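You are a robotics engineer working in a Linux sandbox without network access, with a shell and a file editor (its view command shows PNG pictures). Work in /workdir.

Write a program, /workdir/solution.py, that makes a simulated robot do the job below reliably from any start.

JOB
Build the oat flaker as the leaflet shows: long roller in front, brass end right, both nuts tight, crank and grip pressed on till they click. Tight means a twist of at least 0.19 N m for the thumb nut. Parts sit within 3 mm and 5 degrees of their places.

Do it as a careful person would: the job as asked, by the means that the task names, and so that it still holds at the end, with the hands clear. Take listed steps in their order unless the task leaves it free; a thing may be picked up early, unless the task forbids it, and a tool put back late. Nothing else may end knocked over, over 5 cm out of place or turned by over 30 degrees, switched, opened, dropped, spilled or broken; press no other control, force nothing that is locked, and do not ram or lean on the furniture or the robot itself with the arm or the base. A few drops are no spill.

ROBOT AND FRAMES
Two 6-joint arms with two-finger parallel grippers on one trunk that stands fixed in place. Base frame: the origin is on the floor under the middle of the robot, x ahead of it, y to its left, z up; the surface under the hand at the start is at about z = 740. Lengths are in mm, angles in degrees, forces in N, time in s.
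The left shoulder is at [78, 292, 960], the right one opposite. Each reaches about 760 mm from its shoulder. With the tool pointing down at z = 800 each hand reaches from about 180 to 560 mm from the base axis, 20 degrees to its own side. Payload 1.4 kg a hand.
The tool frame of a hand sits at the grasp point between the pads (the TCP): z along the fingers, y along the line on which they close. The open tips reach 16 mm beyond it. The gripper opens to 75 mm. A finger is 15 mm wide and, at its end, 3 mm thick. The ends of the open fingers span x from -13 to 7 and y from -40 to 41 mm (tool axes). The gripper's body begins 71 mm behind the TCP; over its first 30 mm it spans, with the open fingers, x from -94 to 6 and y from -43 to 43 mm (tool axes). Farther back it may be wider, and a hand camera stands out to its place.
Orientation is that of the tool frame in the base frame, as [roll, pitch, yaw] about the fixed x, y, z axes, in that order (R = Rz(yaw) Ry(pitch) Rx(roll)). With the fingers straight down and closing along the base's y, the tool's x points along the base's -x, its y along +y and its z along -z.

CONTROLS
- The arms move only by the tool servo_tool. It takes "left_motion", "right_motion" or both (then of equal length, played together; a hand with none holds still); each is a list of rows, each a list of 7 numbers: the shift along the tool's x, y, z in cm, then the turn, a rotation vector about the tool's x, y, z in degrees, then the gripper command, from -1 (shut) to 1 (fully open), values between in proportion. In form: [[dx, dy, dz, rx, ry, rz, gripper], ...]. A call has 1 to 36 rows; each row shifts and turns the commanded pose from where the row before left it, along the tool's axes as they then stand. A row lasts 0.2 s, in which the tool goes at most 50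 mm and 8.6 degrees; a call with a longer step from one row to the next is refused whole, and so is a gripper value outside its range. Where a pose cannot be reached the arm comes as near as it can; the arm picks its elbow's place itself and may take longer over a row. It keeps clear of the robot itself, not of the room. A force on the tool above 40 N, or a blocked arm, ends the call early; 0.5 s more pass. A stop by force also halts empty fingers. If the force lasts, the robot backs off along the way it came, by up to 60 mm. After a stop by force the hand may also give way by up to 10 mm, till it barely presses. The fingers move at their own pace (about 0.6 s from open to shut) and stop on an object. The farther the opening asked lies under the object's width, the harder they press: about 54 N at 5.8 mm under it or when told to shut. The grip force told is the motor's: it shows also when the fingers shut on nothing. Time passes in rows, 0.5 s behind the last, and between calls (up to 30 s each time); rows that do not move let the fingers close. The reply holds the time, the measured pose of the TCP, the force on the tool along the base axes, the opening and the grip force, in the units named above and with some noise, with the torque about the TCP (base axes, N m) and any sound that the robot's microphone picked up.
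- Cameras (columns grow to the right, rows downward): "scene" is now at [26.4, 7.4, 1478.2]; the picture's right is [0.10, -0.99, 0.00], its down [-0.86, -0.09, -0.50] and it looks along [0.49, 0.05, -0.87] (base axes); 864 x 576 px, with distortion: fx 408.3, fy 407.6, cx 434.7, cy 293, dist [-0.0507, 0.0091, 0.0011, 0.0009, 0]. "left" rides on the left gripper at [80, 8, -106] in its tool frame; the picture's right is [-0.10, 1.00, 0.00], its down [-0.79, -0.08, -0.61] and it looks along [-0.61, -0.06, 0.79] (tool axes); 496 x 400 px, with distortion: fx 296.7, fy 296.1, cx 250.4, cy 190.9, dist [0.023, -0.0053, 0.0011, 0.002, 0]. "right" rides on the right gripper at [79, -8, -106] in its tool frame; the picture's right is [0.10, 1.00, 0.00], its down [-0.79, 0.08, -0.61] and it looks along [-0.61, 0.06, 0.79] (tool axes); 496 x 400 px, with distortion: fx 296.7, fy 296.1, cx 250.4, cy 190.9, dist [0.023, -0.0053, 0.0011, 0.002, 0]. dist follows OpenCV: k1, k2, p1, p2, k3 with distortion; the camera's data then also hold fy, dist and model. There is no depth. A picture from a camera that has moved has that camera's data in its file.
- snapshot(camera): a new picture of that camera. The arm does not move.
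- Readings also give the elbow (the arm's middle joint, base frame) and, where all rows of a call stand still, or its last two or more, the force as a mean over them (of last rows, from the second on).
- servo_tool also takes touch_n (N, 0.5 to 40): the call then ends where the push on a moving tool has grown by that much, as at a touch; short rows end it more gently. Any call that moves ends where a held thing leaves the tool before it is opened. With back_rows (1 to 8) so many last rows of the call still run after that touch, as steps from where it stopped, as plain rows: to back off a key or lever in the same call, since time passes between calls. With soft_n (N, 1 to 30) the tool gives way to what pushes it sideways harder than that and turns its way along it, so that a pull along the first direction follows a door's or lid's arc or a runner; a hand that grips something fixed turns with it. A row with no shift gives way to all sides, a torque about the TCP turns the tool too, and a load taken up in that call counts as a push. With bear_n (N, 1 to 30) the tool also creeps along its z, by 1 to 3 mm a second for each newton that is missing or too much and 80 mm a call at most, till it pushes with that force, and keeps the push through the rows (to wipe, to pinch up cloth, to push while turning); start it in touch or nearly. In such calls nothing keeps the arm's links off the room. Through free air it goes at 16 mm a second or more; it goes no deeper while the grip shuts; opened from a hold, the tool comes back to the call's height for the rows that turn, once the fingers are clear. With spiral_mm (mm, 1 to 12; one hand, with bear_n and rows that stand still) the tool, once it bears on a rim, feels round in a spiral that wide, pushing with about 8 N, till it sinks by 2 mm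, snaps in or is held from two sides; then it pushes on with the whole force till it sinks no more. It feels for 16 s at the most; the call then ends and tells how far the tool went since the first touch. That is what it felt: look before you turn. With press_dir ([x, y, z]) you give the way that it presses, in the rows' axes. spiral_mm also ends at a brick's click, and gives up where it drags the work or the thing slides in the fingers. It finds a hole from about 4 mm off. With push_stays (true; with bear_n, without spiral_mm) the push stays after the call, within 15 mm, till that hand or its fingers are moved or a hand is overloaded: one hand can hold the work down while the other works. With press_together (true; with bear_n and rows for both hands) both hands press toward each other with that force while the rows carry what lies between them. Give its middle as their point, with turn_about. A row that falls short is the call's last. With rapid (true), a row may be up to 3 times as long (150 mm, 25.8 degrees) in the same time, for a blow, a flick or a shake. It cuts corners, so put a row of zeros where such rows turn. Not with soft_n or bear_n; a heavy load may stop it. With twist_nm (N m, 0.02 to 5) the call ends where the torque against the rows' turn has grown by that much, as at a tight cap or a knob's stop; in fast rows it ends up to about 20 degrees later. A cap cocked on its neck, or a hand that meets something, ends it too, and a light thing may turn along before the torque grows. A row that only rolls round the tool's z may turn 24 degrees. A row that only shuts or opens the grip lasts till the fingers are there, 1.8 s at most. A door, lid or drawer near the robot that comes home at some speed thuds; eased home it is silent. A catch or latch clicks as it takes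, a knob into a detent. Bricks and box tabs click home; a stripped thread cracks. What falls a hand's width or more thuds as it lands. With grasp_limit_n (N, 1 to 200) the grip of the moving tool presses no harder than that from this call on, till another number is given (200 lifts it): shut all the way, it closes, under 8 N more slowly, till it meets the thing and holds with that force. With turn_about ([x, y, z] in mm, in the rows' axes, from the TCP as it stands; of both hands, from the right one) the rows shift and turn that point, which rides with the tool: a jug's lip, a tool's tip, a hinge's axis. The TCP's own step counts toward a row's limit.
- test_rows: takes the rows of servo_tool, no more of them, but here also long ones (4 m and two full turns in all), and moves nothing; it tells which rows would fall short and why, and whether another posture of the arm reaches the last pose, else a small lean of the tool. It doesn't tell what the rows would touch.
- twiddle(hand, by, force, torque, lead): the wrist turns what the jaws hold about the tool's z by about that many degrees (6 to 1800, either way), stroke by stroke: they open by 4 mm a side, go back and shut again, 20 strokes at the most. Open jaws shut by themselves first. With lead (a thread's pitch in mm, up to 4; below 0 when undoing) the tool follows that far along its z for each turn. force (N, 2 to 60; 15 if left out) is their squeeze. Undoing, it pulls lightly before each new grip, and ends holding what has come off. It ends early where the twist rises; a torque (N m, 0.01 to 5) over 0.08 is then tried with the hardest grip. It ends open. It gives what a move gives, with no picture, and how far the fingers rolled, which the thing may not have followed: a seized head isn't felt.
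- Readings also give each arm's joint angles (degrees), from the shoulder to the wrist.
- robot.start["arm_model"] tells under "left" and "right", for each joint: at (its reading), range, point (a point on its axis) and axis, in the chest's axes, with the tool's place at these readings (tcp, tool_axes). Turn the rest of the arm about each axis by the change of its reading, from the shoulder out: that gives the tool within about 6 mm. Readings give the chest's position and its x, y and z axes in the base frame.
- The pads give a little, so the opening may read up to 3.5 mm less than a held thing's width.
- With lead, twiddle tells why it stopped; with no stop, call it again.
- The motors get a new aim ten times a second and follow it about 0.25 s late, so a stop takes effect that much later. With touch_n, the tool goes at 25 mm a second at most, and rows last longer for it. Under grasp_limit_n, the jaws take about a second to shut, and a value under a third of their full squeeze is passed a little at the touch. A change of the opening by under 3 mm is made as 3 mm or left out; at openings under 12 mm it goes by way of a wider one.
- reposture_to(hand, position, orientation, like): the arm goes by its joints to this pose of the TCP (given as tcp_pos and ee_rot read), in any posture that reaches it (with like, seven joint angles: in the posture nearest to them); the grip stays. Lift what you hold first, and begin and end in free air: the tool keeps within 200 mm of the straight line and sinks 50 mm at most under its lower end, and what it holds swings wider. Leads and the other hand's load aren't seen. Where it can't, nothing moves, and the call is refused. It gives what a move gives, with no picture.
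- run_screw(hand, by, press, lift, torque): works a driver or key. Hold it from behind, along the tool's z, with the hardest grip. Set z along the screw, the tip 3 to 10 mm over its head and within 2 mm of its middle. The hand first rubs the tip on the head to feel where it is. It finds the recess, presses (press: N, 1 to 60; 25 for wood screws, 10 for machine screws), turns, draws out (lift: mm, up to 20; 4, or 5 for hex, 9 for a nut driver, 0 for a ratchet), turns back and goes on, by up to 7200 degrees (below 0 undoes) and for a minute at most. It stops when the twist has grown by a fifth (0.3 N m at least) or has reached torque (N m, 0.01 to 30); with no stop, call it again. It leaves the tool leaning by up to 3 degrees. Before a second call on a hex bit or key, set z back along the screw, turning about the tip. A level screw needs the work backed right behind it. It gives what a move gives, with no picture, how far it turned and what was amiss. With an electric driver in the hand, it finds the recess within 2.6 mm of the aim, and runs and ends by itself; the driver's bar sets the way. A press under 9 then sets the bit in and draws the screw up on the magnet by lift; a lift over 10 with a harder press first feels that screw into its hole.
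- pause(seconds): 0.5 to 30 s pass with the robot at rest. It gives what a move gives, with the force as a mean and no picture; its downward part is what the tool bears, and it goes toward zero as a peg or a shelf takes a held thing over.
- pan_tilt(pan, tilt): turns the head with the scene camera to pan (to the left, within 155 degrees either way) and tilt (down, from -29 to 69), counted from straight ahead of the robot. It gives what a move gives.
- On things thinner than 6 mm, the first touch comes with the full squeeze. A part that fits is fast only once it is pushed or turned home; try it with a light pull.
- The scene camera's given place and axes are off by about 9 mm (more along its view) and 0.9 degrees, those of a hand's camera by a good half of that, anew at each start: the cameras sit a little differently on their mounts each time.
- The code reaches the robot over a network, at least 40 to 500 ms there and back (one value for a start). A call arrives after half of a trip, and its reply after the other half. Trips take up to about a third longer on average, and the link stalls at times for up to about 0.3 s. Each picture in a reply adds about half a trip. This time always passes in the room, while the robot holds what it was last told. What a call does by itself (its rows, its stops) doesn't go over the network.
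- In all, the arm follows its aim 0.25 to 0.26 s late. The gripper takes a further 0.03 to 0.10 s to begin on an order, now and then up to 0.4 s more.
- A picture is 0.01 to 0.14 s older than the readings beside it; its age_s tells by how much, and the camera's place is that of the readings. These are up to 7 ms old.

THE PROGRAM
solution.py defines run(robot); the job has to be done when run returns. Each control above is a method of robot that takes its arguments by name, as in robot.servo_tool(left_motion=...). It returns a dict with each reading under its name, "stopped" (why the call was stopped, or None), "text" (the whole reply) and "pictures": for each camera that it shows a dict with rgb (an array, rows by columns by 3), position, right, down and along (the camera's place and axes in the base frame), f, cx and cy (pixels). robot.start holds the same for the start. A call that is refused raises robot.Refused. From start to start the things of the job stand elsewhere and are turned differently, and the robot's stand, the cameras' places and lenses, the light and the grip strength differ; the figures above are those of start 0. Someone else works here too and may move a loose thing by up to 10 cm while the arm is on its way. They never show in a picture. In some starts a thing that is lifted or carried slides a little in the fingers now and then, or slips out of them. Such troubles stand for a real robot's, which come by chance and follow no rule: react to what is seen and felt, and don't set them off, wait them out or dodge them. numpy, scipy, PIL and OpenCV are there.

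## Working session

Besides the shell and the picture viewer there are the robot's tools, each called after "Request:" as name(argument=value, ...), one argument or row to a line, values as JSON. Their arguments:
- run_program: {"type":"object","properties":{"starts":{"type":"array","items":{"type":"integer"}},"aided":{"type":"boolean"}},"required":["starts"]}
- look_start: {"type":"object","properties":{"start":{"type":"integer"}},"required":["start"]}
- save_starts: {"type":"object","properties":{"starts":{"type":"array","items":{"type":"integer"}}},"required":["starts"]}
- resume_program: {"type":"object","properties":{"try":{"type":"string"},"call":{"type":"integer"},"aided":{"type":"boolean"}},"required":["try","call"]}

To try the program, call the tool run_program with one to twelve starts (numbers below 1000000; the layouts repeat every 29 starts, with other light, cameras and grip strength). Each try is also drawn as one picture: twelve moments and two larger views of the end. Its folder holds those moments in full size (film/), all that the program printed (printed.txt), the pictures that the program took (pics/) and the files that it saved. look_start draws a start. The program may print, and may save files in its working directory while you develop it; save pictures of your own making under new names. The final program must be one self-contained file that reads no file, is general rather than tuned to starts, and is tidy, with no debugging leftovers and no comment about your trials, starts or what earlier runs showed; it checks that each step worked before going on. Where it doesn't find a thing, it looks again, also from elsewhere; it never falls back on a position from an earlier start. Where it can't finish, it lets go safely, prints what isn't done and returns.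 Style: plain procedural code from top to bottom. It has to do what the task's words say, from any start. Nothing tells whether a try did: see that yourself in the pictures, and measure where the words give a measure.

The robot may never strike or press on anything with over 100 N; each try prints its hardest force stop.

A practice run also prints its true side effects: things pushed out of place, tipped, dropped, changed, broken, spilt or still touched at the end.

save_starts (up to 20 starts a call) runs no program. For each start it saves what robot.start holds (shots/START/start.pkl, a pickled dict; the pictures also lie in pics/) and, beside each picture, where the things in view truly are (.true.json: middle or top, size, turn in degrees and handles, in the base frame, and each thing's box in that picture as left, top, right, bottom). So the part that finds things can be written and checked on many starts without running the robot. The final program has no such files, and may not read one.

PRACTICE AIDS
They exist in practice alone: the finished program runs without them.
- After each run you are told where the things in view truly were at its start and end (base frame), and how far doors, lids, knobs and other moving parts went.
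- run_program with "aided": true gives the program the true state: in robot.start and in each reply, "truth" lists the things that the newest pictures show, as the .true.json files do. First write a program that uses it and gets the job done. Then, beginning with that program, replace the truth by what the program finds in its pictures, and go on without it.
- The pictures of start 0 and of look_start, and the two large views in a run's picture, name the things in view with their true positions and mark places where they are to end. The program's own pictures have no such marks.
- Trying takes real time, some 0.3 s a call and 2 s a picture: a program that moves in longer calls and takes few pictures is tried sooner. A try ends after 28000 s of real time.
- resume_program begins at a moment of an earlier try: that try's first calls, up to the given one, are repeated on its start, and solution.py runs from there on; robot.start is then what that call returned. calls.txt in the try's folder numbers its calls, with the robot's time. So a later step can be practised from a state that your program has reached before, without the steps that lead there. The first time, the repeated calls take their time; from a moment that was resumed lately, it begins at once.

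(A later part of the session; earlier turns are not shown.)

```bash
cd /workdir && cat src/h_plan.py src/k_base.py
```

```text
# ------------------------------------------------------------------ choosing how to hold a part

PAD_POINTS = (((-5, 0), 0.0), ((-1.5, 7), 0.2), ((0.5, 13), 0.7), ((4.3, 13.4), 1.1), ((-3.3, 13.4), 1.1))
STANDOFF = 45.0


def grasps_of(shape):
    """All ways to pinch a part: the tool's pose in the part's frame, the width, and how poor a hold it is."""
    if "grasps" not in shape:
        rows = []
        for centre, axis, width, fault in shape["pinches"]:
            across = np.cross(axis, X if abs(axis[0]) < 0.7 else Y)
            across = -Z if abs(axis[2]) < 0.01 else across
            lever = shape["centre"] - centre
            poor = fault + 0.008 * np.linalg.norm(lever) + 0.012 * abs(np.cross(lever, Z) @ axis)
            for side in BOTH:
                for angle in range(0, 360, 15):
                    for (x, z), shallow in PAD_POINTS:
                        rows.append((frame(centre, side * axis, across) @ turn(1, angle) @ shift(-x, 0, -z), width, poor + shallow, fault))
        shape["grasps"] = dict(zip(("pose", "width", "cost", "fault"), map(np.array, zip(*rows))), fits={})
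    return shape["grasps"]


def openings_for(width):
    return [min(75.0, max(width + more, 13.0)) for more in (16, 10, 6)]


def self_fit(shape, g):
    """The openings with which the hand is clear of the part itself in this grasp."""
    grasps = grasps_of(shape)
    if g not in grasps["fits"]:
        world, T = bounded([(shape, EYE, 0.0)]), grasps["pose"][g]
        body = [(PALM, T, 3.0), (LENS, T @ MOUNT["left"], 12.0)]
        good = room(body, world, 1.0, -1e6) >= 1 and all(
            room(finger_shapes(T, grasps["width"][g] + more), world, need, -1e6) >= need for more, need in ((3, 0.5), (6, 2.0)))
        grasps["fits"][g] = [width for width in openings_for(grasps["width"][g])
                             if good and room(finger_shapes(T, width), world, 1.2, -1e6) >= 1.2]
    return grasps["fits"][g]


def pose_cost(hand, T, width, ways=()):
    """How awkward tool poses are for a hand, with these shifts of them; infinite if out of reach or in the table."""
    spare = slack(hand, T)
    for way in ways:
        spare = np.minimum(spare, slack(hand, shift(*way) @ T) + 1)
    tips = T[..., 2, 3] + 16 * T[..., 2, 2] + np.minimum(-5 * T[..., 2, 0], 6.3 * T[..., 2, 0]) - np.abs(T[..., 2, 1]) * (width / 2 + 6)
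    body = T[..., 2, 3] + (T[..., 2, :3] @ LOW_POINTS[hand].T).min(-1)
    gaze = T[..., 2, :3] @ MOUNT[hand][:3, 2]
    cost = 3.0 / (1 + np.maximum(spare, 0) / 4) + 0.5 * (1 + T[..., 2, 2]) + 0.05 * np.maximum(TABLE + 25 - body, 0) + 2 * np.maximum(gaze + 0.3, 0)
    return np.where((spare > 0.5) & (tips > TABLE + 0.8) & (body > TABLE + 3) & (T[..., 2, 2] < 0.1), cost, np.inf)


def access(hand, T, openings, world):
    """An opening and a straight way out from the tool pose T, past all things, or None."""
    up = Z - T[2, 1] * T[:3, 1]
    for opening in openings:
        if room(robot_shapes(hand, T, opening), world, 0.7) < 0.7:
            continue
        for way in (-T[:3, 2], up - T[:3, 2], up):
            way = way * STANDOFF / (np.linalg.norm(way) + 1e-9)
            if slack(hand, shift(*way) @ T) > 0 and all(
                    room(robot_shapes(hand, shift(*way * share) @ T, opening), world, need) >= need
                    for share, need in ((1.0, 5.0), (0.2, 0.7), (0.45, 0.7), (0.7, 1.5))):
                return opening, way
    return None


def stance(name, pose, out=25 * Z, fine=False, sighted=False, likes=None):
    """The costs of all grasps on a part at a pose that it leaves or reaches along `out`, by hand, like pose and grasp.
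    They may be limited to fine ones, and to those in which the hand's camera looks down."""
    shape = PARTS[things[name]["kind"]]
    grasps, likes = grasps_of(shape), shape["alike"] if likes is None else likes
    T = (pose @ likes)[:, None] @ grasps["pose"]
    cost = np.array([pose_cost(hand, T, grasps["width"], (out,)) for hand in HANDS])
    if fine:
        cost[:, :, grasps["fault"] >= ROUGH] = np.inf
    if sighted:
        cost[:, T[..., 2, :3] @ MOUNT["left"][:3, 2] > 0] = np.inf
    worlds = [surroundings(hand, (name,), PARKED[OTHER[hand]]) for hand in HANDS]
    return dict(shape=shape, pose=pose, likes=likes, out=out, tools=T, cost=cost, worlds=worlds, known={})


def checked_hold(at, h, g):
    """The cheapest way for a hand to take a grasp without touching anything else, or None."""
    if (h, g) not in at["known"]:
        at["known"][h, g] = None
        shape, hand, openings = at["shape"], HANDS[h], self_fit(at["shape"], g)
        for v in np.argsort(at["cost"][h, :, g])[:8] if openings else ():
            if not np.isfinite(at["cost"][h, v, g]):
                break
            T, width, pose = at["tools"][v, g], grasps_of(shape)["width"][g], at["pose"] @ at["likes"][v]
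            cramped = 4 - room(finger_shapes(T, width - 1), at["worlds"][h], 4.0, TABLE - 2)
            found = cramped < 2.5 and access(hand, T, openings, bounded(at["worlds"][h]["items"] + [(shape, pose, 0.0)]))
            shares = np.linspace(0, 1, 2 + int(np.linalg.norm(at["out"]) / 25))[1:]
            if found and all(room(robot_shapes(hand, shift(*at["out"] * share) @ T, width), at["worlds"][h], 0.7) >= 0.7 for share in shares):
                cost = at["cost"][h, v, g] + 0.06 * (width + 16 - found[0]) + 0.5 * cramped
                at["known"][h, g] = dict(hand=hand, g=g, like=at["likes"][v], opening=found[0], way=found[1], cost=cost, pose=pose)
                break
    return at["known"][h, g]


def ranked(cost, most):
    order = np.argsort(cost, axis=None)[:most]
    return [np.unravel_index(k, cost.shape) for k in order[np.isfinite(cost.ravel()[order])]]


def common_grasp(start, end):
    """The best grasp that is good both where a part is and where it goes."""
    own = grasps_of(start["shape"])["cost"]
    cost = start["cost"].min(1) + end["cost"].min(1) + own
    best, least = None, np.inf
    for h, g in ranked(cost, 900):
        if cost[h, g] >= least - 0.1:
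            break
        holds = checked_hold(end, h, g) and (checked_hold(start, h, g), checked_hold(end, h, g))
        if holds and holds[0] and holds[0]["cost"] + holds[1]["cost"] + own[g] < least:
            best, least = holds, holds[0]["cost"] + holds[1]["cost"] + own[g]
    return best


def varied_holds(at, most=60):
    """Good holds on a part, for each direction from which a hand can come a deep one and a shallow one."""
    grasps, found = grasps_of(at["shape"]), {}
    for h, g in ranked(at["cost"].min(1) + grasps["cost"], 1200):
        key = (h, g % len(PAD_POINTS) < 2, *np.round(grasps["pose"][g, :3, 1:3].ravel(), 2))
        if key not in found and len(found) < most and checked_hold(at, h, g):
            found[key] = checked_hold(at, h, g)
    return list(found.values())


def hold_costs(shape, poses, holds):
    """For each pose of a part, the cost of the best of these holds there."""
    grasps, best = grasps_of(shape), np.full(len(poses), np.inf)
    for hold in holds:
        T = poses[:, None] @ (shape["alike"] @ grasps["pose"][hold["g"]])
        cost = pose_cost(hold["hand"], T, grasps["width"][hold["g"]], (25 * Z,)).min(1)
        best = np.minimum(best, cost + hold["cost"] + grasps["cost"][hold["g"]])
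    return best


def only(at, holds):
    """A stance limited to the grasps of these holds."""
    cost = np.full_like(at["cost"], np.inf)
    for hold in holds:
        h = HANDS.index(hold["hand"])
        cost[h, :, hold["g"]] = at["cost"][h, :, hold["g"]] + hold["cost"]
    return cost


def spare_poses(name):
    """Poses in which a part could be put down, clear of all else and of the room that is kept for the work, and how crowded each is."""
    shape = PARTS[things[name]["kind"]]
    spots = np.array([(x, y, TABLE) for x in range(260, 640, 12) for y in range(-560, 620, 12)], float)
    apart = 25 - (spots[:, :2] @ belief["bench"][:, :2].T + belief["bench"][:, 2]).max(1) * 2
    for other, T in known_shapes(name) + belief["reserved"]:
        P = apply(inv(T), spots + (0, 0, 10))
        apart = np.minimum(apart, np.linalg.norm(P - np.clip(P, other["low"], other["high"]), axis=1) - 0.12 * other["high"][2])
    apart -= min(shape["radius"], np.linalg.norm(shape["points"] - shape["centre"], axis=1).max())
    far = np.hypot(spots[:, 0] - 60, np.abs(spots[:, 1]) - 300)
    crowding, kept = 0.03 * np.maximum(40 - apart, 0) + 0.004 * np.maximum(far - 400, 0) + 0.02 * np.maximum(290 - far, 0), []
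    for k in np.argsort(crowding):
        if len(kept) < 70 and apart[k] > -0.25 * shape["radius"] and all(np.linalg.norm(spots[k] - spots[j]) > 28 + apart[k] / 2 for j in kept):
            kept.append(k)
    rests = shape["rests"][1:] if things[name]["kind"] in ("long", "short") else shape["rests"]
    rows = [(shift(*spots[k]) @ turn(2, yaw) @ rest, crowding[k] + 0.7 * max(r + 1 - shape["usual"], 0))
            for r, rest in enumerate(rests) for k in kept for yaw in range(0, 360 // len(shape["twins"]), 30)]
    return np.reshape([row[0] for row in rows], (-1, 4, 4)), np.array([row[1] for row in rows])


def is_free(name, pose):
    return all(clearance(PARTS[things[name]["kind"]], pose, other, T, 14.0) >= 14 for other, T in known_shapes(name) + belief["reserved"])


def leaning(shape, poses, axis, angle):
    """Poses of a part that is tipped about one of its own axes, so little that it falls back when let go. Others lie in the table."""
    tipped = [poses @ shift(*shape["centre"]) @ turn(axis, share * angle) @ shift(*-shape["centre"]) for share in (1, 1.3)]
    low, lower = ((T[:, 2, :3] @ shape["points"].T).min(1) + T[:, 2, 3] for T in tipped)
    tipped[0][:, 2, 3] += np.where(lower < low - 0.05, TABLE + 1 - low, -500)
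    return tipped[0]


def stopover(name, start, finals, turn_over):
    """A grasp and a spare pose for a part: one from which it can be taken into a final hold, or one on another side.

    Where the hand cannot tilt far enough to set it down flat, it is let go leaning."""
    shape, firsts = start["shape"], varied_holds(start, 90)
    poses, cost = spare_poses(name)
    cost += 0.002 * np.linalg.norm(poses[:, :3, 3] - start["pose"][:3, 3], axis=1)
    if finals:
        cost += hold_costs(shape, poses, finals)
    if turn_over:
        cost[((shape["alike"][:, :3, :3] @ start["pose"][2, :3]) @ poses[:, 2, :3].T).max(0) > 0.9] = np.inf
    poses, cost = poses[np.isfinite(cost)], cost[np.isfinite(cost)]
    for puts in [poses] + [leaning(shape, poses, axis, 20 * side) for axis in range(3) for side in BOTH if finals or turn_over]:
        for k, in ranked(hold_costs(shape, puts, firsts) + cost, 40):
            there = is_free(name, poses[k]) and stance(name, puts[k])
            holds = there and common_grasp(start, dict(there, cost=only(there, firsts)))
            there = holds and stance(name, poses[k])
            if holds and (not finals or varied_holds(dict(there, cost=only(there, finals)), 1)):
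                return holds[0], dict(holds[1], lands=poses[k] @ holds[1]["like"])
    return None


def meeting(name, start, finals):
    """A way to pass a part from hand to hand into one of the final holds.

    Returns the giver's holds where the part lies and in the air, and the taker's holds in the air and at the end."""
    shape = start["shape"]
    grasps, world = grasps_of(shape), surroundings("left", (name,), PARKED["right"])
    spots = dice.uniform((290, -220, 830), (460, 260, 1080), (12000, 3))
    apart = np.linalg.norm(spots[:, None] - np.clip(spots[:, None], world["low"], world["high"]), axis=2).min(1)
    poses = np.array([frame(spot, np.cross(way, other), way) @ shift(*-shape["centre"])
                      for spot, (way, other) in zip(spots, dice.normal(size=(len(spots), 2, 3)))])[apart > 45 + shape["radius"]]
    costs, pairs = {}, []
    for first, final in itertools.product(varied_holds(start), finals):
        if first["hand"] != final["hand"] and grasps["fault"][first["g"]] < LOOSE:
            A = grasps["pose"][first["g"]]
            pairs += [(sum(hold["cost"] + grasps["cost"][hold["g"]] for hold in (first, final)) + facing, first, final, v)
                      for v, facing in enumerate((shape["alike"] @ grasps["pose"][final["g"]])[:, :3, 2] @ A[:3, 2]) if facing < 0.3]
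    for _, first, final, v in sorted(pairs, key=lambda pair: pair[0])[:1500]:
        holds, likes = (first, final), (EYE, shape["alike"][v])
        tools = [like @ grasps["pose"][hold["g"]] for hold, like in zip(holds, likes)]
        widths = [grasps["width"][hold["g"]] for hold in holds]
        if room(finger_shapes(tools[0], widths[0]), bounded(finger_shapes(tools[1], widths[1])), 5, -1e6) < 5:
            continue
        keys = [(hold["hand"], hold["g"], k * v) for k, hold in enumerate(holds)]
        for key, T, width in zip(keys, tools, widths):
            if key not in costs:
                costs[key] = pose_cost(key[0], poses @ T, width)
        for k, in ranked(costs[keys[0]] + costs[keys[1]] + 0.004 * poses[:, 2, 3], 3):
            aloft = []
            for hold, like, T, other, width in zip(holds, likes, tools, tools[::-1], widths[::-1]):
                there = bounded(surroundings(hold["hand"], (name,), poses[k] @ other, width)["items"] + [(shape, poses[k], 0.0)])
                found = access(hold["hand"], poses[k] @ T, self_fit(shape, hold["g"])[:2], there)
                if not found:
                    break
                aloft.append(dict(hold, opening=found[0], way=found[1], pose=poses[k] @ like))
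            if len(aloft) == 2:
                return first, *aloft, final
    return None


# ------------------------------------------------------------------ sliding the base to where both hands reach over it

ROD_OPENING = 24.0
ROD_LIFT = 7.0
ROD_HOLDS = ((65, 48), (85, 38), (85, 62), (105, 25), (105, 50), (105, 68))
WORK_ROOM = hull_of([box((-100, 110), (-130, 75), (0, 20))], 8.0)


def base_path(site, bend):
    """The poses that the base passes: it comes nearer first and, with a bend, goes sideways late. A small turn is made on the way,
    a large one at the site."""
    start = where("base")
    yaw, swing = heading(start[:3, 0]), wrap(heading(site[:3, 0]) - heading(start[:3, 0]))
    early = swing if abs(swing) < 35 else 0
    steps = np.linspace(0, 1, 1 + int(max(gap(start, site)[0] / 25 + 0.55, abs(early) / 10 + 0.5)))
    path = [shift(*start[:2, 3] + share ** np.array([1 / bend, bend]) * (site - start)[:2, 3], TABLE) @ turn(2, yaw + share * early) for share in steps]
    return path + [site @ turn(2, angle) for angle in np.linspace(early - swing, 0, 1 + int(abs(swing - early) / 12))[1:]]


def choose_site():
    """The place for the base and the bend of its way there with the least to clear away."""
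    def cost(site, bend):
        return abs(site[1, 3] - 50) / 70 + bend / 2 + sum(50 if name in FIXTURES else 1 + PARTS[things[name]["kind"]]["radius"] / 50
                                                          for name in in_the_way(PARTS["base"], base_path(site, bend), 18))

    return min(((shift(405, y, TABLE) @ turn(2, -90), bend) for y in range(-20, 101, 10) for bend in (1, 1.5)), key=lambda way: cost(*way))


def on_rod(grip, base):
    return shift(*apply(base, (45 * grip["side"], 0, grip["height"]))) @ grip["axes"]


def rod_grips(hand, path):
    """Ways for a hand to hold a rod, each with its shapes at the poses of the path that it can follow."""
    world, grips = surroundings(hand, ("base",), PARKED[OTHER[hand]]), []
    worlds = [bounded(world["items"] + [(PARTS["base"], T, 0.0)]) for T in path]
    for side, swing, (height, tilt) in itertools.product(BOTH, range(10, 100, 20), ROD_HOLDS):
        grip = dict(hand=hand, side=side, height=height, opening=ROD_OPENING, shapes=[],
                    axes=turn(2, -swing * SIDE[hand]) @ turn(1, -tilt) @ DOWN @ shift(1.5, 0, -5))
        grip["way"] = -STANDOFF * grip["axes"][:3, 2]
        for T, there in zip(path, worlds):
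            tool = on_rod(grip, T)
            shapes = robot_shapes(hand, tool, ROD_OPENING)
            back = shift(*grip["way"]) @ tool
            if min(slack(hand, tool), slack(hand, back)) < 3 or room(shapes + robot_shapes(hand, back, ROD_OPENING), there, 7) < 7:
                break
            grip["shapes"].append(shapes)
        grips.append(grip)
    return grips


def plan_slide(path):
    """Grips on the rods, and how many poses of the path they can take the base through. One hand alone only draws it a little nearer."""
    lefts, rights = (rod_grips(hand, path) for hand in HANDS)
    pairs = [(left, right) for left in lefts for right in rights if left["side"] != right["side"]]
    best, most = None, 1

    def merit(grips, count):
        return count - sum(grip["height"] for grip in grips) / 250

    for pair in sorted(pairs, key=lambda pair: -merit(pair, min(len(grip["shapes"]) for grip in pair))):
        steps = list(zip(pair[0]["shapes"], pair[1]["shapes"]))
        if best and merit(pair, len(steps)) <= merit(best, most):
            break
        count = next((k for k, (left, right) in enumerate(steps) if room(left, bounded(right), 20) < 20), len(steps))
        if count > 1 and (not best or merit(pair, count) > merit(best, most)):
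            best, most = pair, count
    if best:
        return best, most
    singles = [grip for grip in lefts + rights if len(grip["shapes"]) > 3 and gap(path[0], path[3])[0] > 40]
    if not singles:
        raise Mishap("the rods of the base cannot be reached")
    way = (path[3] - path[0])[:3, 3]
    return [min(singles, key=lambda grip: grip["height"] + (grip["axes"][:3, 2] - grip["side"] * path[0][:3, 0]) @ way)], 4


def haul(robot, grips, path):
    """Draws the base along the path by its rods. The hands take some of its weight, and pull the harder the more it lags."""
    pulls = {grip["hand"]: 2.0 for grip in grips}
    for A, B in zip(path, path[1:]):
        ways = {grip["hand"]: (on_rod(grip, B) - on_rod(grip, A))[:3, 3] for grip in grips}
        ways = {hand: way / max(np.linalg.norm(way), 3) for hand, way in ways.items()}
        for shares in ((0.25, 0.5, 0.75, 1), *[(1, 1, 1)] * 4):
            tools = {grip["hand"]: [on_rod(grip, blend(A, B, share)) for share in shares] for grip in grips}
            play_joints(robot, {hand: [bearing_on(hand, T, T[:3, 3], ROD_LIFT * Z + pulls[hand] * ways[hand]) for T in tools[hand]] for hand in tools})
            lags = {hand: (tools[hand][-1] - where(hand))[:3, 3] @ ways[hand] for hand in tools}
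            log("HAUL", *["%s pull %.1f lag %.1f off %s F %s" % (h, pulls[h], lags[h], (tools[h][-1] - where(h))[:3, 3], arms[h]["force"]) for h in tools])
            pulls = {hand: np.clip(pulls[hand] + 0.25 * lags[hand], 0, 22) for hand in pulls}
            if max(lags.values()) < (3 if B is path[-1] else 10):
                break
        if max(lags.values()) > 25:
            return


def slide_base(robot, grips, path):
    """Takes hold of the rods and slides the base along the path; it is too heavy to carry."""
    hands = [grip["hand"] for grip in grips]
    for hand, grip in zip(hands, grips):
        travel(robot, hand, outside(grip, on_rod(grip, where("base"))), ROD_OPENING)
        arms[hand]["hold"] = grip
        check_place(robot, hand, "base")
        settle(robot, hand, shift(*grip["way"]) @ on_rod(grip, where("base")), tries=1)
        settle(robot, hand, on_rod(grip, where("base")), 3.0, 3.0)
        set_opening(robot, hand, 0)
        if not 3 < arms[hand]["width"] < 8:
            raise Mishap("the fingers missed a rod")
    try:
        haul(robot, grips, path)
        relax(robot, *hands)
    finally:
        rods = {grip["side"]: apply(where(grip["hand"]), (-1.5, 0, 5)) for grip in grips}
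        across = rods[1] - rods[-1] if len(rods) > 1 else 90 * where("base")[:3, 0]
        middle = np.mean([rod - side * across / 2 for side, rod in rods.items()], axis=0)
        lay("base", shift(*middle[:2], TABLE) @ turn(2, heading(across)), 3.0, 3.0)
        for hand, grip in zip(hands, grips):
            arms[hand]["exit"] = outside(grip, where(hand))
    for hand in hands[::-1]:
        set_opening(robot, hand, ROD_OPENING)
        glide(robot, hand, arms[hand]["exit"], 10)
        track_loose(look(robot, hand), "base")
        park(robot, hand)


def place_base(robot):
    """Clears a way and brings the base before the robot, front forward."""
    site, bend = choose_site()
    for _ in range(20):
        if gap(where("base"), site)[0] < 12 and gap(where("base"), site)[1] < 6:
            belief["reserved"] = [(WORK_ROOM, where("base"))]
            things["base"]["placed"] = True
            return
        path = base_path(site, bend)
        belief["reserved"] = [(PARTS["base"], T) for T in path] + [(WORK_ROOM, site)]
        blockers = set(in_the_way(PARTS["base"], path, 18))
        if not move_aside(robot, sorted(blockers - set(FIXTURES))):
            refresh(robot)
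            if blockers.issuperset(in_the_way(PARTS["base"], path, 18)):
                grips, count = plan_slide(path)
                slide_base(robot, grips, path[:count])
    raise Mishap("the base did not get to its place")
```

```bash
cd /workdir && cat src/j_handle.py
```

```text
# ------------------------------------------------------------------ handling parts

IN_HAND = spread((0.4, 0.1, 0.4), (0.15, 0.7, 0.15))
SLID = spread((6.5, 0.4, 6.5), (0.6, 6, 0.6))
LANE = hull_of([box((-40, 220), 80, (0, 60))], 8.0)


def track_held(view, name):
    """Fits a part in the fingers, where it may have slid down."""
    local, down = things[name]["local"], where(things[name]["parent"])[2, :3] * (-1, 0, -1)
    return track(view, name, name, IN_HAND, inv(local), (shift(*14 * down) @ local, SLID))


def is_in_place(robot, hand, name):
    """Looks at a part with a hand's camera. If it is not where it was believed to be, looks for it round there."""
    view, root, point = look(robot, hand), root_of(name), middle_of(name)
    confirm(view, [other for other in near(point, 110) if root_of(other) != root])
    if track_loose(view, root) or shown(view, name) < 70 or things[name]["vouched"] or things[name]["parent"] in HANDS:
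        return not turn_about(view, name, 0.25)
    if len(members_of(root)) > 1:
        track_loose(look_at(robot, hand, point, 300), root, 8)
    elif not search(view, name, point, 130) and not search(look_at(robot, hand, point, 300), name, point, 150):
        belief["phantoms"].append((things[name]["kind"], where(name)))
        lose(name)
    things[name]["vouched"] = things[name]["found"] and np.linalg.norm(middle_of(name) - point) < 3
    return False


def check_place(robot, hand, name):
    if not is_in_place(robot, hand, name):
        raise Mishap("the %s was not where it had been seen" % name)


def examine(robot, name):
    """Looks at a loose part from close by, along its axis, to tell how it lies and which way round."""
    thing, point = things[name], middle_of(name)
    shape, hand = PARTS[thing["kind"]], nearest_hand(point)
    spin = shape["spin"] or 0
    axis, length = where(name)[:3, spin], shape["high"][spin]
    aside = (heading(axis) - heading(point - shoulder(hand)[:3, 3]) + 90) % 180 - 90
    park(robot, OTHER[hand])
    view = look_at(robot, hand, point, 150 + 1.5 * shape["radius"], np.clip(aside, -60, 60) * (abs(axis[2]) < 0.5))
    confirm(view, [other for other in near(point, 110) if other != name])
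    thing["fell"], level = True, apply(where(name), shape["points"])[:, 2].min() - TABLE
    if not search(view, name, point, 35, level=level * (level > 14)):
        check_place(robot, hand, name)
    T, reverse = inv(camera_of(view)) @ where(name), where(name) @ shift(*2 * shape["mid"]) @ turn(1, 180)
    if thing["kind"] == "bearing":
        find_among(view, name, None, [where(name), reverse], spread(1, 1))
    if thing["kind"] in ("grip", "nut"):
        end = length * (inv(T)[spin, 3] > length / 2)
        bore, rim = (np.mean([look_up(view["rgb"][None], 0, pixels(view, apply(T, ring(spin, (0, 0), radius, end)))) for radius in radii])
                     for radii in ((0.7, 1.5, 2.3), (6, 7, 8)))
        log("BORE end", end, "ratio %.2f" % (bore / rim), "eye", inv(T)[:3, 3])
        if (bore < 0.45 * rim) == (end > 0):
            regauge(name, reverse)
    thing["examined"] = True


def outside(hold, T):
    """The pose on a hold's way out from the tool pose T at which the open hand is well clear."""
    hand, world = hold["hand"], surroundings(hold["hand"])
    poses = [shift(*hold["way"] * share) @ T for share in (1.0, 1.5, 2.0, 2.5)]
    rooms = [room(robot_shapes(hand, U, hold["opening"]), world, 15) if slack(hand, U) > 0 else -1 for U in poses]
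    return poses[np.argmax(np.array(rooms) - 1.5 * np.arange(4) - 99 * (np.minimum.accumulate(rooms) < 2))]


def reach_for(robot, name, hold, grasp):
    """Brings the open fingers round a part; `grasp` is the tool's pose in the part's frame."""
    hand = hold["hand"]
    if not arms[OTHER[hand]]["holds"]:
        park(robot, OTHER[hand])
    travel(robot, hand, outside(hold, where(name) @ grasp), hold["opening"])
    arms[hand]["hold"] = hold
    for share in (0.55, 0.0):
        check_place(robot, hand, name)
        T = where(name) @ grasp
        if slack(hand, T) < -2 or room(robot_shapes(hand, T, hold["opening"]), surroundings(hand), 0, TABLE - 1) < -0.5:
            raise Mishap("the %s has to be taken another way" % name)
        settle(robot, hand, shift(*hold["way"] * share) @ T, 3.0 if share else 1.3, 2.0 if share else 1.0)


def draw_back(robot, hold):
    """Opens a hand where it is and draws it back."""
    hand = hold["hand"]
    arms[hand].update(holds=None, span=0.0, exit=outside(hold, where(hand)))
    set_opening(robot, hand, hold["opening"])
    glide(robot, hand, arms[hand]["exit"], 10)
    note_trail(hand)


def note_miss(name, grasp):
    """After a grasp has failed, like ones are shunned. A part that is missed twice running has to be looked for anew."""
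    thing, shape = things[name], PARTS[things[name]["kind"]]
    shape["grasps"]["cost"] += [0.8 * (distance < 12 and angle < 35) for distance, angle in (gap(T, grasp) for T in shape["grasps"]["pose"])]
    loosen(name, 8 * ON_TABLE, upright(where(name), shape["centre"]))
    if thing["missed"] and thing["parent"] not in HANDS:
        lose(name)
    thing["missed"] = not thing["missed"]


def take(robot, name, hold, out, giver=None):
    """Grasps a part and draws it out of its place, or has the other hand give up its hold on it."""
    hand, shape = hold["hand"], PARTS[things[name]["kind"]]
    arm, (grasp, width, fault) = arms[hand], (grasps_of(shape)[key][hold["g"]] for key in ("pose", "width", "fault"))
    regauge(name, nearest_alike(shape, where(name), hold["pose"]))
    reach_for(robot, name, hold, grasp)
    set_opening(robot, hand, 0)
    things[name]["vouched"] = False
    if arm["width"] < 0.3 or fault < LOOSE and not width - 4.5 < arm["width"] < width + 2.5:
        note_miss(name, grasp)
        raise Mishap("the fingers missed the %s" % name)
    things[name]["missed"] = False
    attach(name, hand)
    if fault < LOOSE:
        loosen(name, spread((0.5, 3, 0.5), (3, 1.0, 3)), inv(things[name]["local"]))
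        expect(name, inv(grasp), spread((30, 0.25, 30), (0.6, 45, 0.6)), inv(things[name]["local"]))
    else:
        loosen(name, spread(2, 10), inv(things[name]["local"]))
    arm.update(holds=name, span=width if fault < LOOSE else arm["width"], exit=shift(*out) @ where(hand))
    if giver:
        draw_back(robot, giver)
        park(robot, giver["hand"])
    for _ in range(2):
        if gap(where(hand), arm["exit"])[0] > 6:
            glide(robot, hand, arm["exit"], 8)
            note_trail(hand)
    track_held(look(robot, hand), name)


def set_down(robot, name, hold):
    """Puts the part that a hand holds on the table."""
    hand, shape = hold["hand"], PARTS[things[name]["kind"]]

    def tool(height):
        return shift(z=height) @ hold["pose"] @ inv(things[name]["local"])

    travel(robot, hand, tool(25))
    view = look(robot, hand)
    track_held(view, name)
    confirm(view, near(hold["pose"][:3, 3], 130))
    settle(robot, hand, tool(20), 3.0, 2.0)
    glide(robot, hand, tool(-5), 4)
    offset = apply(where(name), shape["centre"]) - apply(hold["pose"], shape["centre"])
    lay(name, shift(*offset[:2]) @ hold.get("lands", hold["pose"]), 2.0, 3.0)
    things[name].update(fell=True, examined=things[name]["examined"] or not things[name]["fell"] and things[name]["kind"] != "grip")
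    draw_back(robot, hold)
    is_in_place(robot, hand, name)


def way_out(name):
    """How a part is first lifted or drawn out."""
    thing = things[name]
    if thing["parent"]:
        way, free_at = thing["out"]
        return way * max((free_at - where(name)[:3, 3]) @ way, 20)
    return Z * (45 if thing["kind"] in ("long", "short") else 25)


def hand_over(robot, name, finals):
    """Gets a part into one of the final holds by way of the other hand. Returns that hold, or None if there is no such way."""
    start = stance(name, where(name), way_out(name))
    holds = meeting(name, start, finals)
    if not holds:
        return None
    first, giver, taker, final = holds
    take(robot, name, first, start["out"])
    for move in (travel, settle):
        move(robot, giver["hand"], giver["pose"] @ inv(things[name]["local"]))
        if not track_held(look(robot, giver["hand"]), name):
            loosen(name, 4 * IN_HAND, inv(things[name]["local"]))
    take(robot, name, taker, 0 * Z, giver)
    return final


def move_aside(robot, names, finals=(), turn_over=False):
    """Puts the first of these parts that can be moved down elsewhere. Returns whether there was one."""
    for name in names:
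        start = stance(name, where(name), way_out(name))
        holds = stopover(name, start, finals, turn_over)
        if holds:
            take(robot, name, holds[0], start["out"])
            set_down(robot, name, holds[1])
            return True
    return False


def in_the_way(shape, poses, berth):
    return [name for name in loose_things() if name not in ("base", "leaflet")
            and min(clearance(shape, T, PARTS[things[name]["kind"]], where(name), berth) for T in poses) < berth]


def clear(robot, shape, T, but):
    """Keeps a room free from now on, and moves all loose parts but one out of it. Returns how many were moved."""
    belief["reserved"].append((shape, T))
    return sum(move_aside(robot, [name]) for name in in_the_way(shape, [T], 1) if name not in (but, *FIXTURES))


def uncover(robot, name):
    """Clears a lane from a part toward the nearer shoulder. Returns whether anything was moved."""
    point = middle_of(name)
    moved = clear(robot, LANE, shift(*point[:2], TABLE) @ turn(2, heading(shoulder(nearest_hand(point))[:3, 3] - point)), name)
    belief["reserved"].pop()
    return moved > 0


def put_away(robot, hand):
    """Puts down what a hand holds, wherever that can be done with the grasp that it has."""
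    name, g = arms[hand]["holds"], arms[hand]["hold"]["g"]
    shape = PARTS[things[name]["kind"]]
    poses, crowding = spare_poses(name)
    for k, in ranked(hold_costs(shape, poses, [arms[hand]["hold"]]) + crowding, 60):
        hold = is_free(name, poses[k]) and checked_hold(stance(name, poses[k]), HANDS.index(hand), g)
        if hold:
            return set_down(robot, name, hold)
    raise Mishap("there is no room to put the %s down" % name)


def recover(robot):
    """Takes both hands out of the work and empties them."""
    for hand in HANDS[::-1]:
        arm = arms[hand]
        if not arm["holds"] and arm["opening"] < 5:
            set_opening(robot, hand, arm["hold"]["opening"])
        goal, arm["exit"] = arm["exit"], None
        if goal is not None and gap(where(hand), goal)[0] > 8:
            glide(robot, hand, goal, 6)
    for hand, arm in arms.items():
        if arm["holds"]:
            park(robot, OTHER[hand])
            put_away(robot, hand)


def spare(kind):
    """The parts of a kind that are still to be placed; one that is partly in its place comes before all others."""
    names = [name for name, thing in things.items() if thing["kind"] == kind and thing["found"] and not thing["placed"]]
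    if not names:
        raise Mishap("no %s is to be seen" % kind)
    return [name for name in names if things[name]["parent"]] or names


def fetch(robot, kind, pose, out, **wishes):
    """Takes a part of a kind so that it can be brought to a pose. Returns its name and the hold at that pose.

    A hold in which the hand's camera looks past the work is only taken where no other can be had."""
    sighted = True
    for _ in range(10):
        names = sorted(spare(kind), key=lambda name: np.linalg.norm(middle_of(name) - pose[:3, 3]))
        unsure = [name for name in names if not things[name]["examined"] and not things[name]["parent"]]
        for name in names:
            if name in unsure and (things[name]["fell"] or kind == "grip"):
                examine(robot, name)
            start, end = stance(name, where(name), way_out(name)), stance(name, pose, out, fine=True, sighted=sighted, **wishes)
            holds = common_grasp(start, end)
            if holds:
                take(robot, name, holds[0], start["out"])
                return name, holds[1]
        finals, unsure = varied_holds(end), [name for name in unsure if not things[name]["examined"]]
        if finals and move_aside(robot, names, finals):
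            continue
        if unsure:
            examine(robot, unsure[0])
            continue
        hold = hand_over(robot, names[0], finals)
        if hold:
            return names[0], hold
        sighted = not sighted
        if sighted and not (move_aside(robot, names, turn_over=True) or uncover(robot, names[0]) or move_aside(robot, names)):
            break
    raise Mishap("no %s can be held as needed" % kind)


# ------------------------------------------------------------------ fitting parts together

PLAY = dict(long=spread((0.5, 0.05, 0.05), 0.05), crank=spread((0.5, 0.05, 0.05), (2, 0.1, 0.1)))


def fetch_for(robot, kind, host, seat, gates, out=Z, home=1.2, **wishes):
    """Takes a part for a seat on a host. Returns how it has to be fitted there.

    `out` leads away from the seat. The gates are the heights over it of the rims that the part has to be lined up with.
    Under the height `home` the part is in. It may stray from its way by `leeway`, and is pushed with `push` where it catches."""
    name, hold = fetch(robot, kind, where(host) @ seat, where(host)[:3, :3] @ out * (gates[0] + 22), **wishes)
    return dict(name=name, hand=hold["hand"], hold=hold, host=host, local=seat @ hold["like"], out=out, gates=gates, home=home,
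                leeway=5.0, push=3.5)


def tool_over(fit, height):
    return where(fit["host"]) @ shift(*fit["out"] * height) @ fit["local"] @ inv(things[fit["name"]]["local"])


def offset_of(fit):
    return apply(inv(where(fit["host"])), where(fit["name"])[:3, 3]) - fit["local"][:3, 3]


def height_of(fit):
    return offset_of(fit) @ fit["out"]


def is_astray(fit):
    """Whether a part has gone beside its way."""
    return np.linalg.norm(np.cross(offset_of(fit), fit["out"])) > fit["leeway"]


def inward(fit):
    return -where(fit["host"])[:3, :3] @ fit["out"]


def inspect(robot, fit):
    """Looks at a held part and at the work, with the head camera too if the hand's does not show both.
    Returns whether the part was seen."""
    held = work = False
    for camera in (fit["hand"], "scene"):
        if not (held and work):
            view = look(robot, camera)
            held |= track_held(view, fit["name"])
            work |= track_loose(view, "base")
            if fit["host"] in PLAY:
                track(view, fit["host"], fit["host"], PLAY[fit["host"]], EYE)
    return held


def lead(robot, fit, heights, push=0.0, aside=0.0, rock=0.0, swivel=0.0):
    """Aims the part at these heights over its seat, one a row, with a push behind it.

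    So that it finds its fit, it is meanwhile stirred with a fading force, and rocked and swivelled by some degrees."""
    hand, way = fit["hand"], inward(fit)
    axes = frame(where(fit["name"])[:3, 3], np.cross(way, X if abs(way[0]) < 0.7 else Y), way)
    phases, rows = dice.uniform(0, 2 * np.pi, 7), []
    for k, height in enumerate(heights):
        wave = np.sin(2 * np.pi * k / np.array([6.1, 4.6, 8.3, 6.9, 9.7, 5.3, 4.0]) + phases) * (k < len(heights) - 1)
        start = min(1, (k + 1) / 3)
        stir = start * (1 - 0.5 * k / len(heights)) * wave[:5] * (aside, aside, rock, rock, swivel)
        T = axes @ twist(spread(0, stir[2:])) @ inv(axes) @ tool_over(fit, height)
        force = axes[:3, :3] @ (*stir[:2], start * push)
        rows.append(bearing_on(hand, T, axes[:3, 3], force) + 1.3 * FRICTION * np.r_[wave[[5, 6, 6]], 0, 0, 0])
    play_joints(robot, {hand: rows})


def line_up(robot, fit, height):
    """Holds the part still, by sight, straight before its seat."""
    hand = fit["hand"]
    for _ in range(4):
        settle(robot, hand, tool_over(fit, height), tries=1)
        inspect(robot, fit)
        off = untwist(inv(where(fit["name"])) @ where(fit["host"]) @ shift(*fit["out"] * height_of(fit)) @ fit["local"])
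        if np.linalg.norm(off[:3]) < 1.1 and np.degrees(np.linalg.norm(off[3:])) < 0.8:
            return


def slide_on(robot, fit):
    """Leads a part on toward its seat, stirring it where it catches. Returns whether it came so far that it can be let go."""
    stalls, lowest = 0, np.inf
    while stalls < 3 and height_of(fit) > fit["home"] and not is_astray(fit):
        before = height_of(fit)
        lowest, gate = min(lowest, before), next((k for k, gate in enumerate(fit["gates"]) if abs(before - gate) < 2.5), None)
        if not stalls:
            goal = max(-2, before - 24, *[gate - 5 for gate in fit["gates"] if gate < before + 2])
            pace = np.clip((before - goal) / 9, 1, 3)
            lead(robot, fit, np.r_[np.arange(before - pace, goal, -pace), goal, goal, goal])
            stalls = int(before - height_of(fit) < max(1.5, min(before - goal - 3, 12)))
            continue
        if gate is None:
            lead(robot, fit, [before - 1] * 16, fit["push"] + 1.5 * (stalls - 1), 1.8, 1.2 * stalls, 1)
        else:
            lead(robot, fit, [before - 1] * 20, fit["push"], 1.2 + 0.6 * stalls, 2.0 * (stalls - 1) * (gate > 0), 2)
        stalls = 0 if lowest - height_of(fit) > 2.2 else stalls + 1
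    relax(robot, fit["hand"])
    if stalls:
        inspect(robot, fit)
    return height_of(fit) < max(fit["home"] + 1.3, fit["gates"][-1] - 6) and not is_astray(fit)


def slide_in(robot, fit):
    """Leads a part past its gates to its seat. If it sticks or goes astray, draws it back and tries anew."""
    hand, gate = fit["hand"], fit["gates"][0]
    for _ in range(8):
        if height_of(fit) > gate - 2.5:
            line_up(robot, fit, gate + 4)
        if slide_on(robot, fit):
            return
        if is_astray(fit):
            glide(robot, hand, shift(*inward(fit) * (height_of(fit) - gate - 9)) @ where(hand), 6)
        else:
            lead(robot, fit, height_of(fit) + np.array([2, 4, 6, 8, 8]))
    things[fit["name"]].update(examined=False, fell=True)
    raise Mishap("the %s would not go in" % fit["name"])


def insert(robot, fit):
    """Carries a held part to its seat and sets it in. One that slips out close by is taken to have dropped in."""
    name, hand, gate = fit["name"], fit["hand"], fit["gates"][0]
    travel(robot, hand, tool_over(fit, gate + 22))
    if not inspect(robot, fit):
        raise Mishap("the %s has shifted in the fingers" % name)
    try:
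        settle(robot, hand, tool_over(fit, gate + 8), tries=1)
        slide_in(robot, fit)
    except Mishap:
        if things[name]["found"]:
            raise
        things[name]["found"] = True


def let_go(robot, fit):
    """Leaves a part on its host."""
    things[fit["name"]]["out"] = -inward(fit), where(fit["name"])[:3, 3] + inward(fit) * (height_of(fit) - fit["gates"][0] - 22)
    attach(fit["name"], fit["host"])
    draw_back(robot, fit["hold"])


def find_among(view, name, host, poses, sd, least=0.45):
    """Believes a part to have that one of several poses on a host which fits the picture best; the first is favoured.
    Returns whether it is seen there; if not, the belief stays as it was."""
    before, cov, covers, fits = dict(things[name]), belief["cov"], covers_for(view, name), []
    for k, local in enumerate(poses):
        belief["cov"] = cov.copy()
        put(name, host, local, sd)
        fit = judged(view, name, covers)
        fits.append((fit["trust"] + 0.02 * (k == 0), fit, local, belief["cov"]))
    _, fit, things[name]["local"], belief["cov"] = max(fits, key=lambda found: found[0])
    if fit["trust"] > least:
        take_fit(fit, fit["slope"])
        return True
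    things[name].update(before)
    belief["cov"] = cov
    return False


def find_askew(views, name, host, poses):
    """Believes a part to have the pose, widely round one of these, that fits all pictures best. Returns whether it is seen there."""
    def fits(local, sd):
        put(name, host, local, sd)
        return [judged(view, name, covers_for(view, name)) for view in views]

    found = [inv(where(host)) @ camera_of(view) @ fit["pose"]
             for local in poses for view, fit in zip(views, fits(local, spread(6, 6))) if fit["trust"] > 0.5]
    best = max(found + poses[:1], key=lambda local: sum(fit["trust"] for fit in fits(local, spread(1.5, 1.5))))
    return sum(find_among(view, name, host, [best], spread(1.5, 1.5), 0.5) for view in views) > 1


def views_of(robot, hand, name):
    """Pictures of a part on the work: from where a hand is and then, as long as more are asked for, from round about."""
    point = middle_of(name)
    for eye, aside in ((hand, None), (hand, 0), (OTHER[hand], 0), (hand, 45 * SIDE[hand])):
        if aside is not None:
            park(robot, OTHER[eye])
        view = look(robot, eye) if aside is None else look_at(robot, eye, point, 250, aside)
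        track_loose(view, "base", but=name)
        yield view


def spot_on(robot, hand, name, poses, sd):
    """Finds a part on the base in one of these poses."""
    if not any(find_among(view, name, "base", poses, sd) for view in views_of(robot, hand, name)):
        lose(name)
        raise Mishap("the %s is not where it was left" % name)


def check_seated(robot, hand, name, seat, out):
    """Makes sure by sight that a part that was let go sits in its seat. If it does not, finds how it sits."""
    host, left, views, doubts = things[name]["parent"], things[name]["local"], [], 0
    seat = nearest_alike(PARTS[things[name]["kind"]], seat, left)
    raised = [shift(*out * height) @ seat for height in (0, 3, 6, 12, 20, 28, 36)]
    for view in views_of(robot, hand, name):
        views.append(dict(view, rides="base", mount=inv(where("base")) @ camera_of(view)))
        if find_among(view, name, host, raised[:4] + [left], spread(0.6, 0.7)):
            distance, angle = gap(things[name]["local"], seat)
            if distance < 2.4 and angle < 4:
                expect(name, seat, spread(0.5, 0.5))
                things[name]["placed"] = True
                return
            doubts += 1
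            if doubts > 1:
                break
    if not find_askew(views, name, host, [left] + raised):
        lose(name)
    raise Mishap("the %s does not sit in its place" % name)
```

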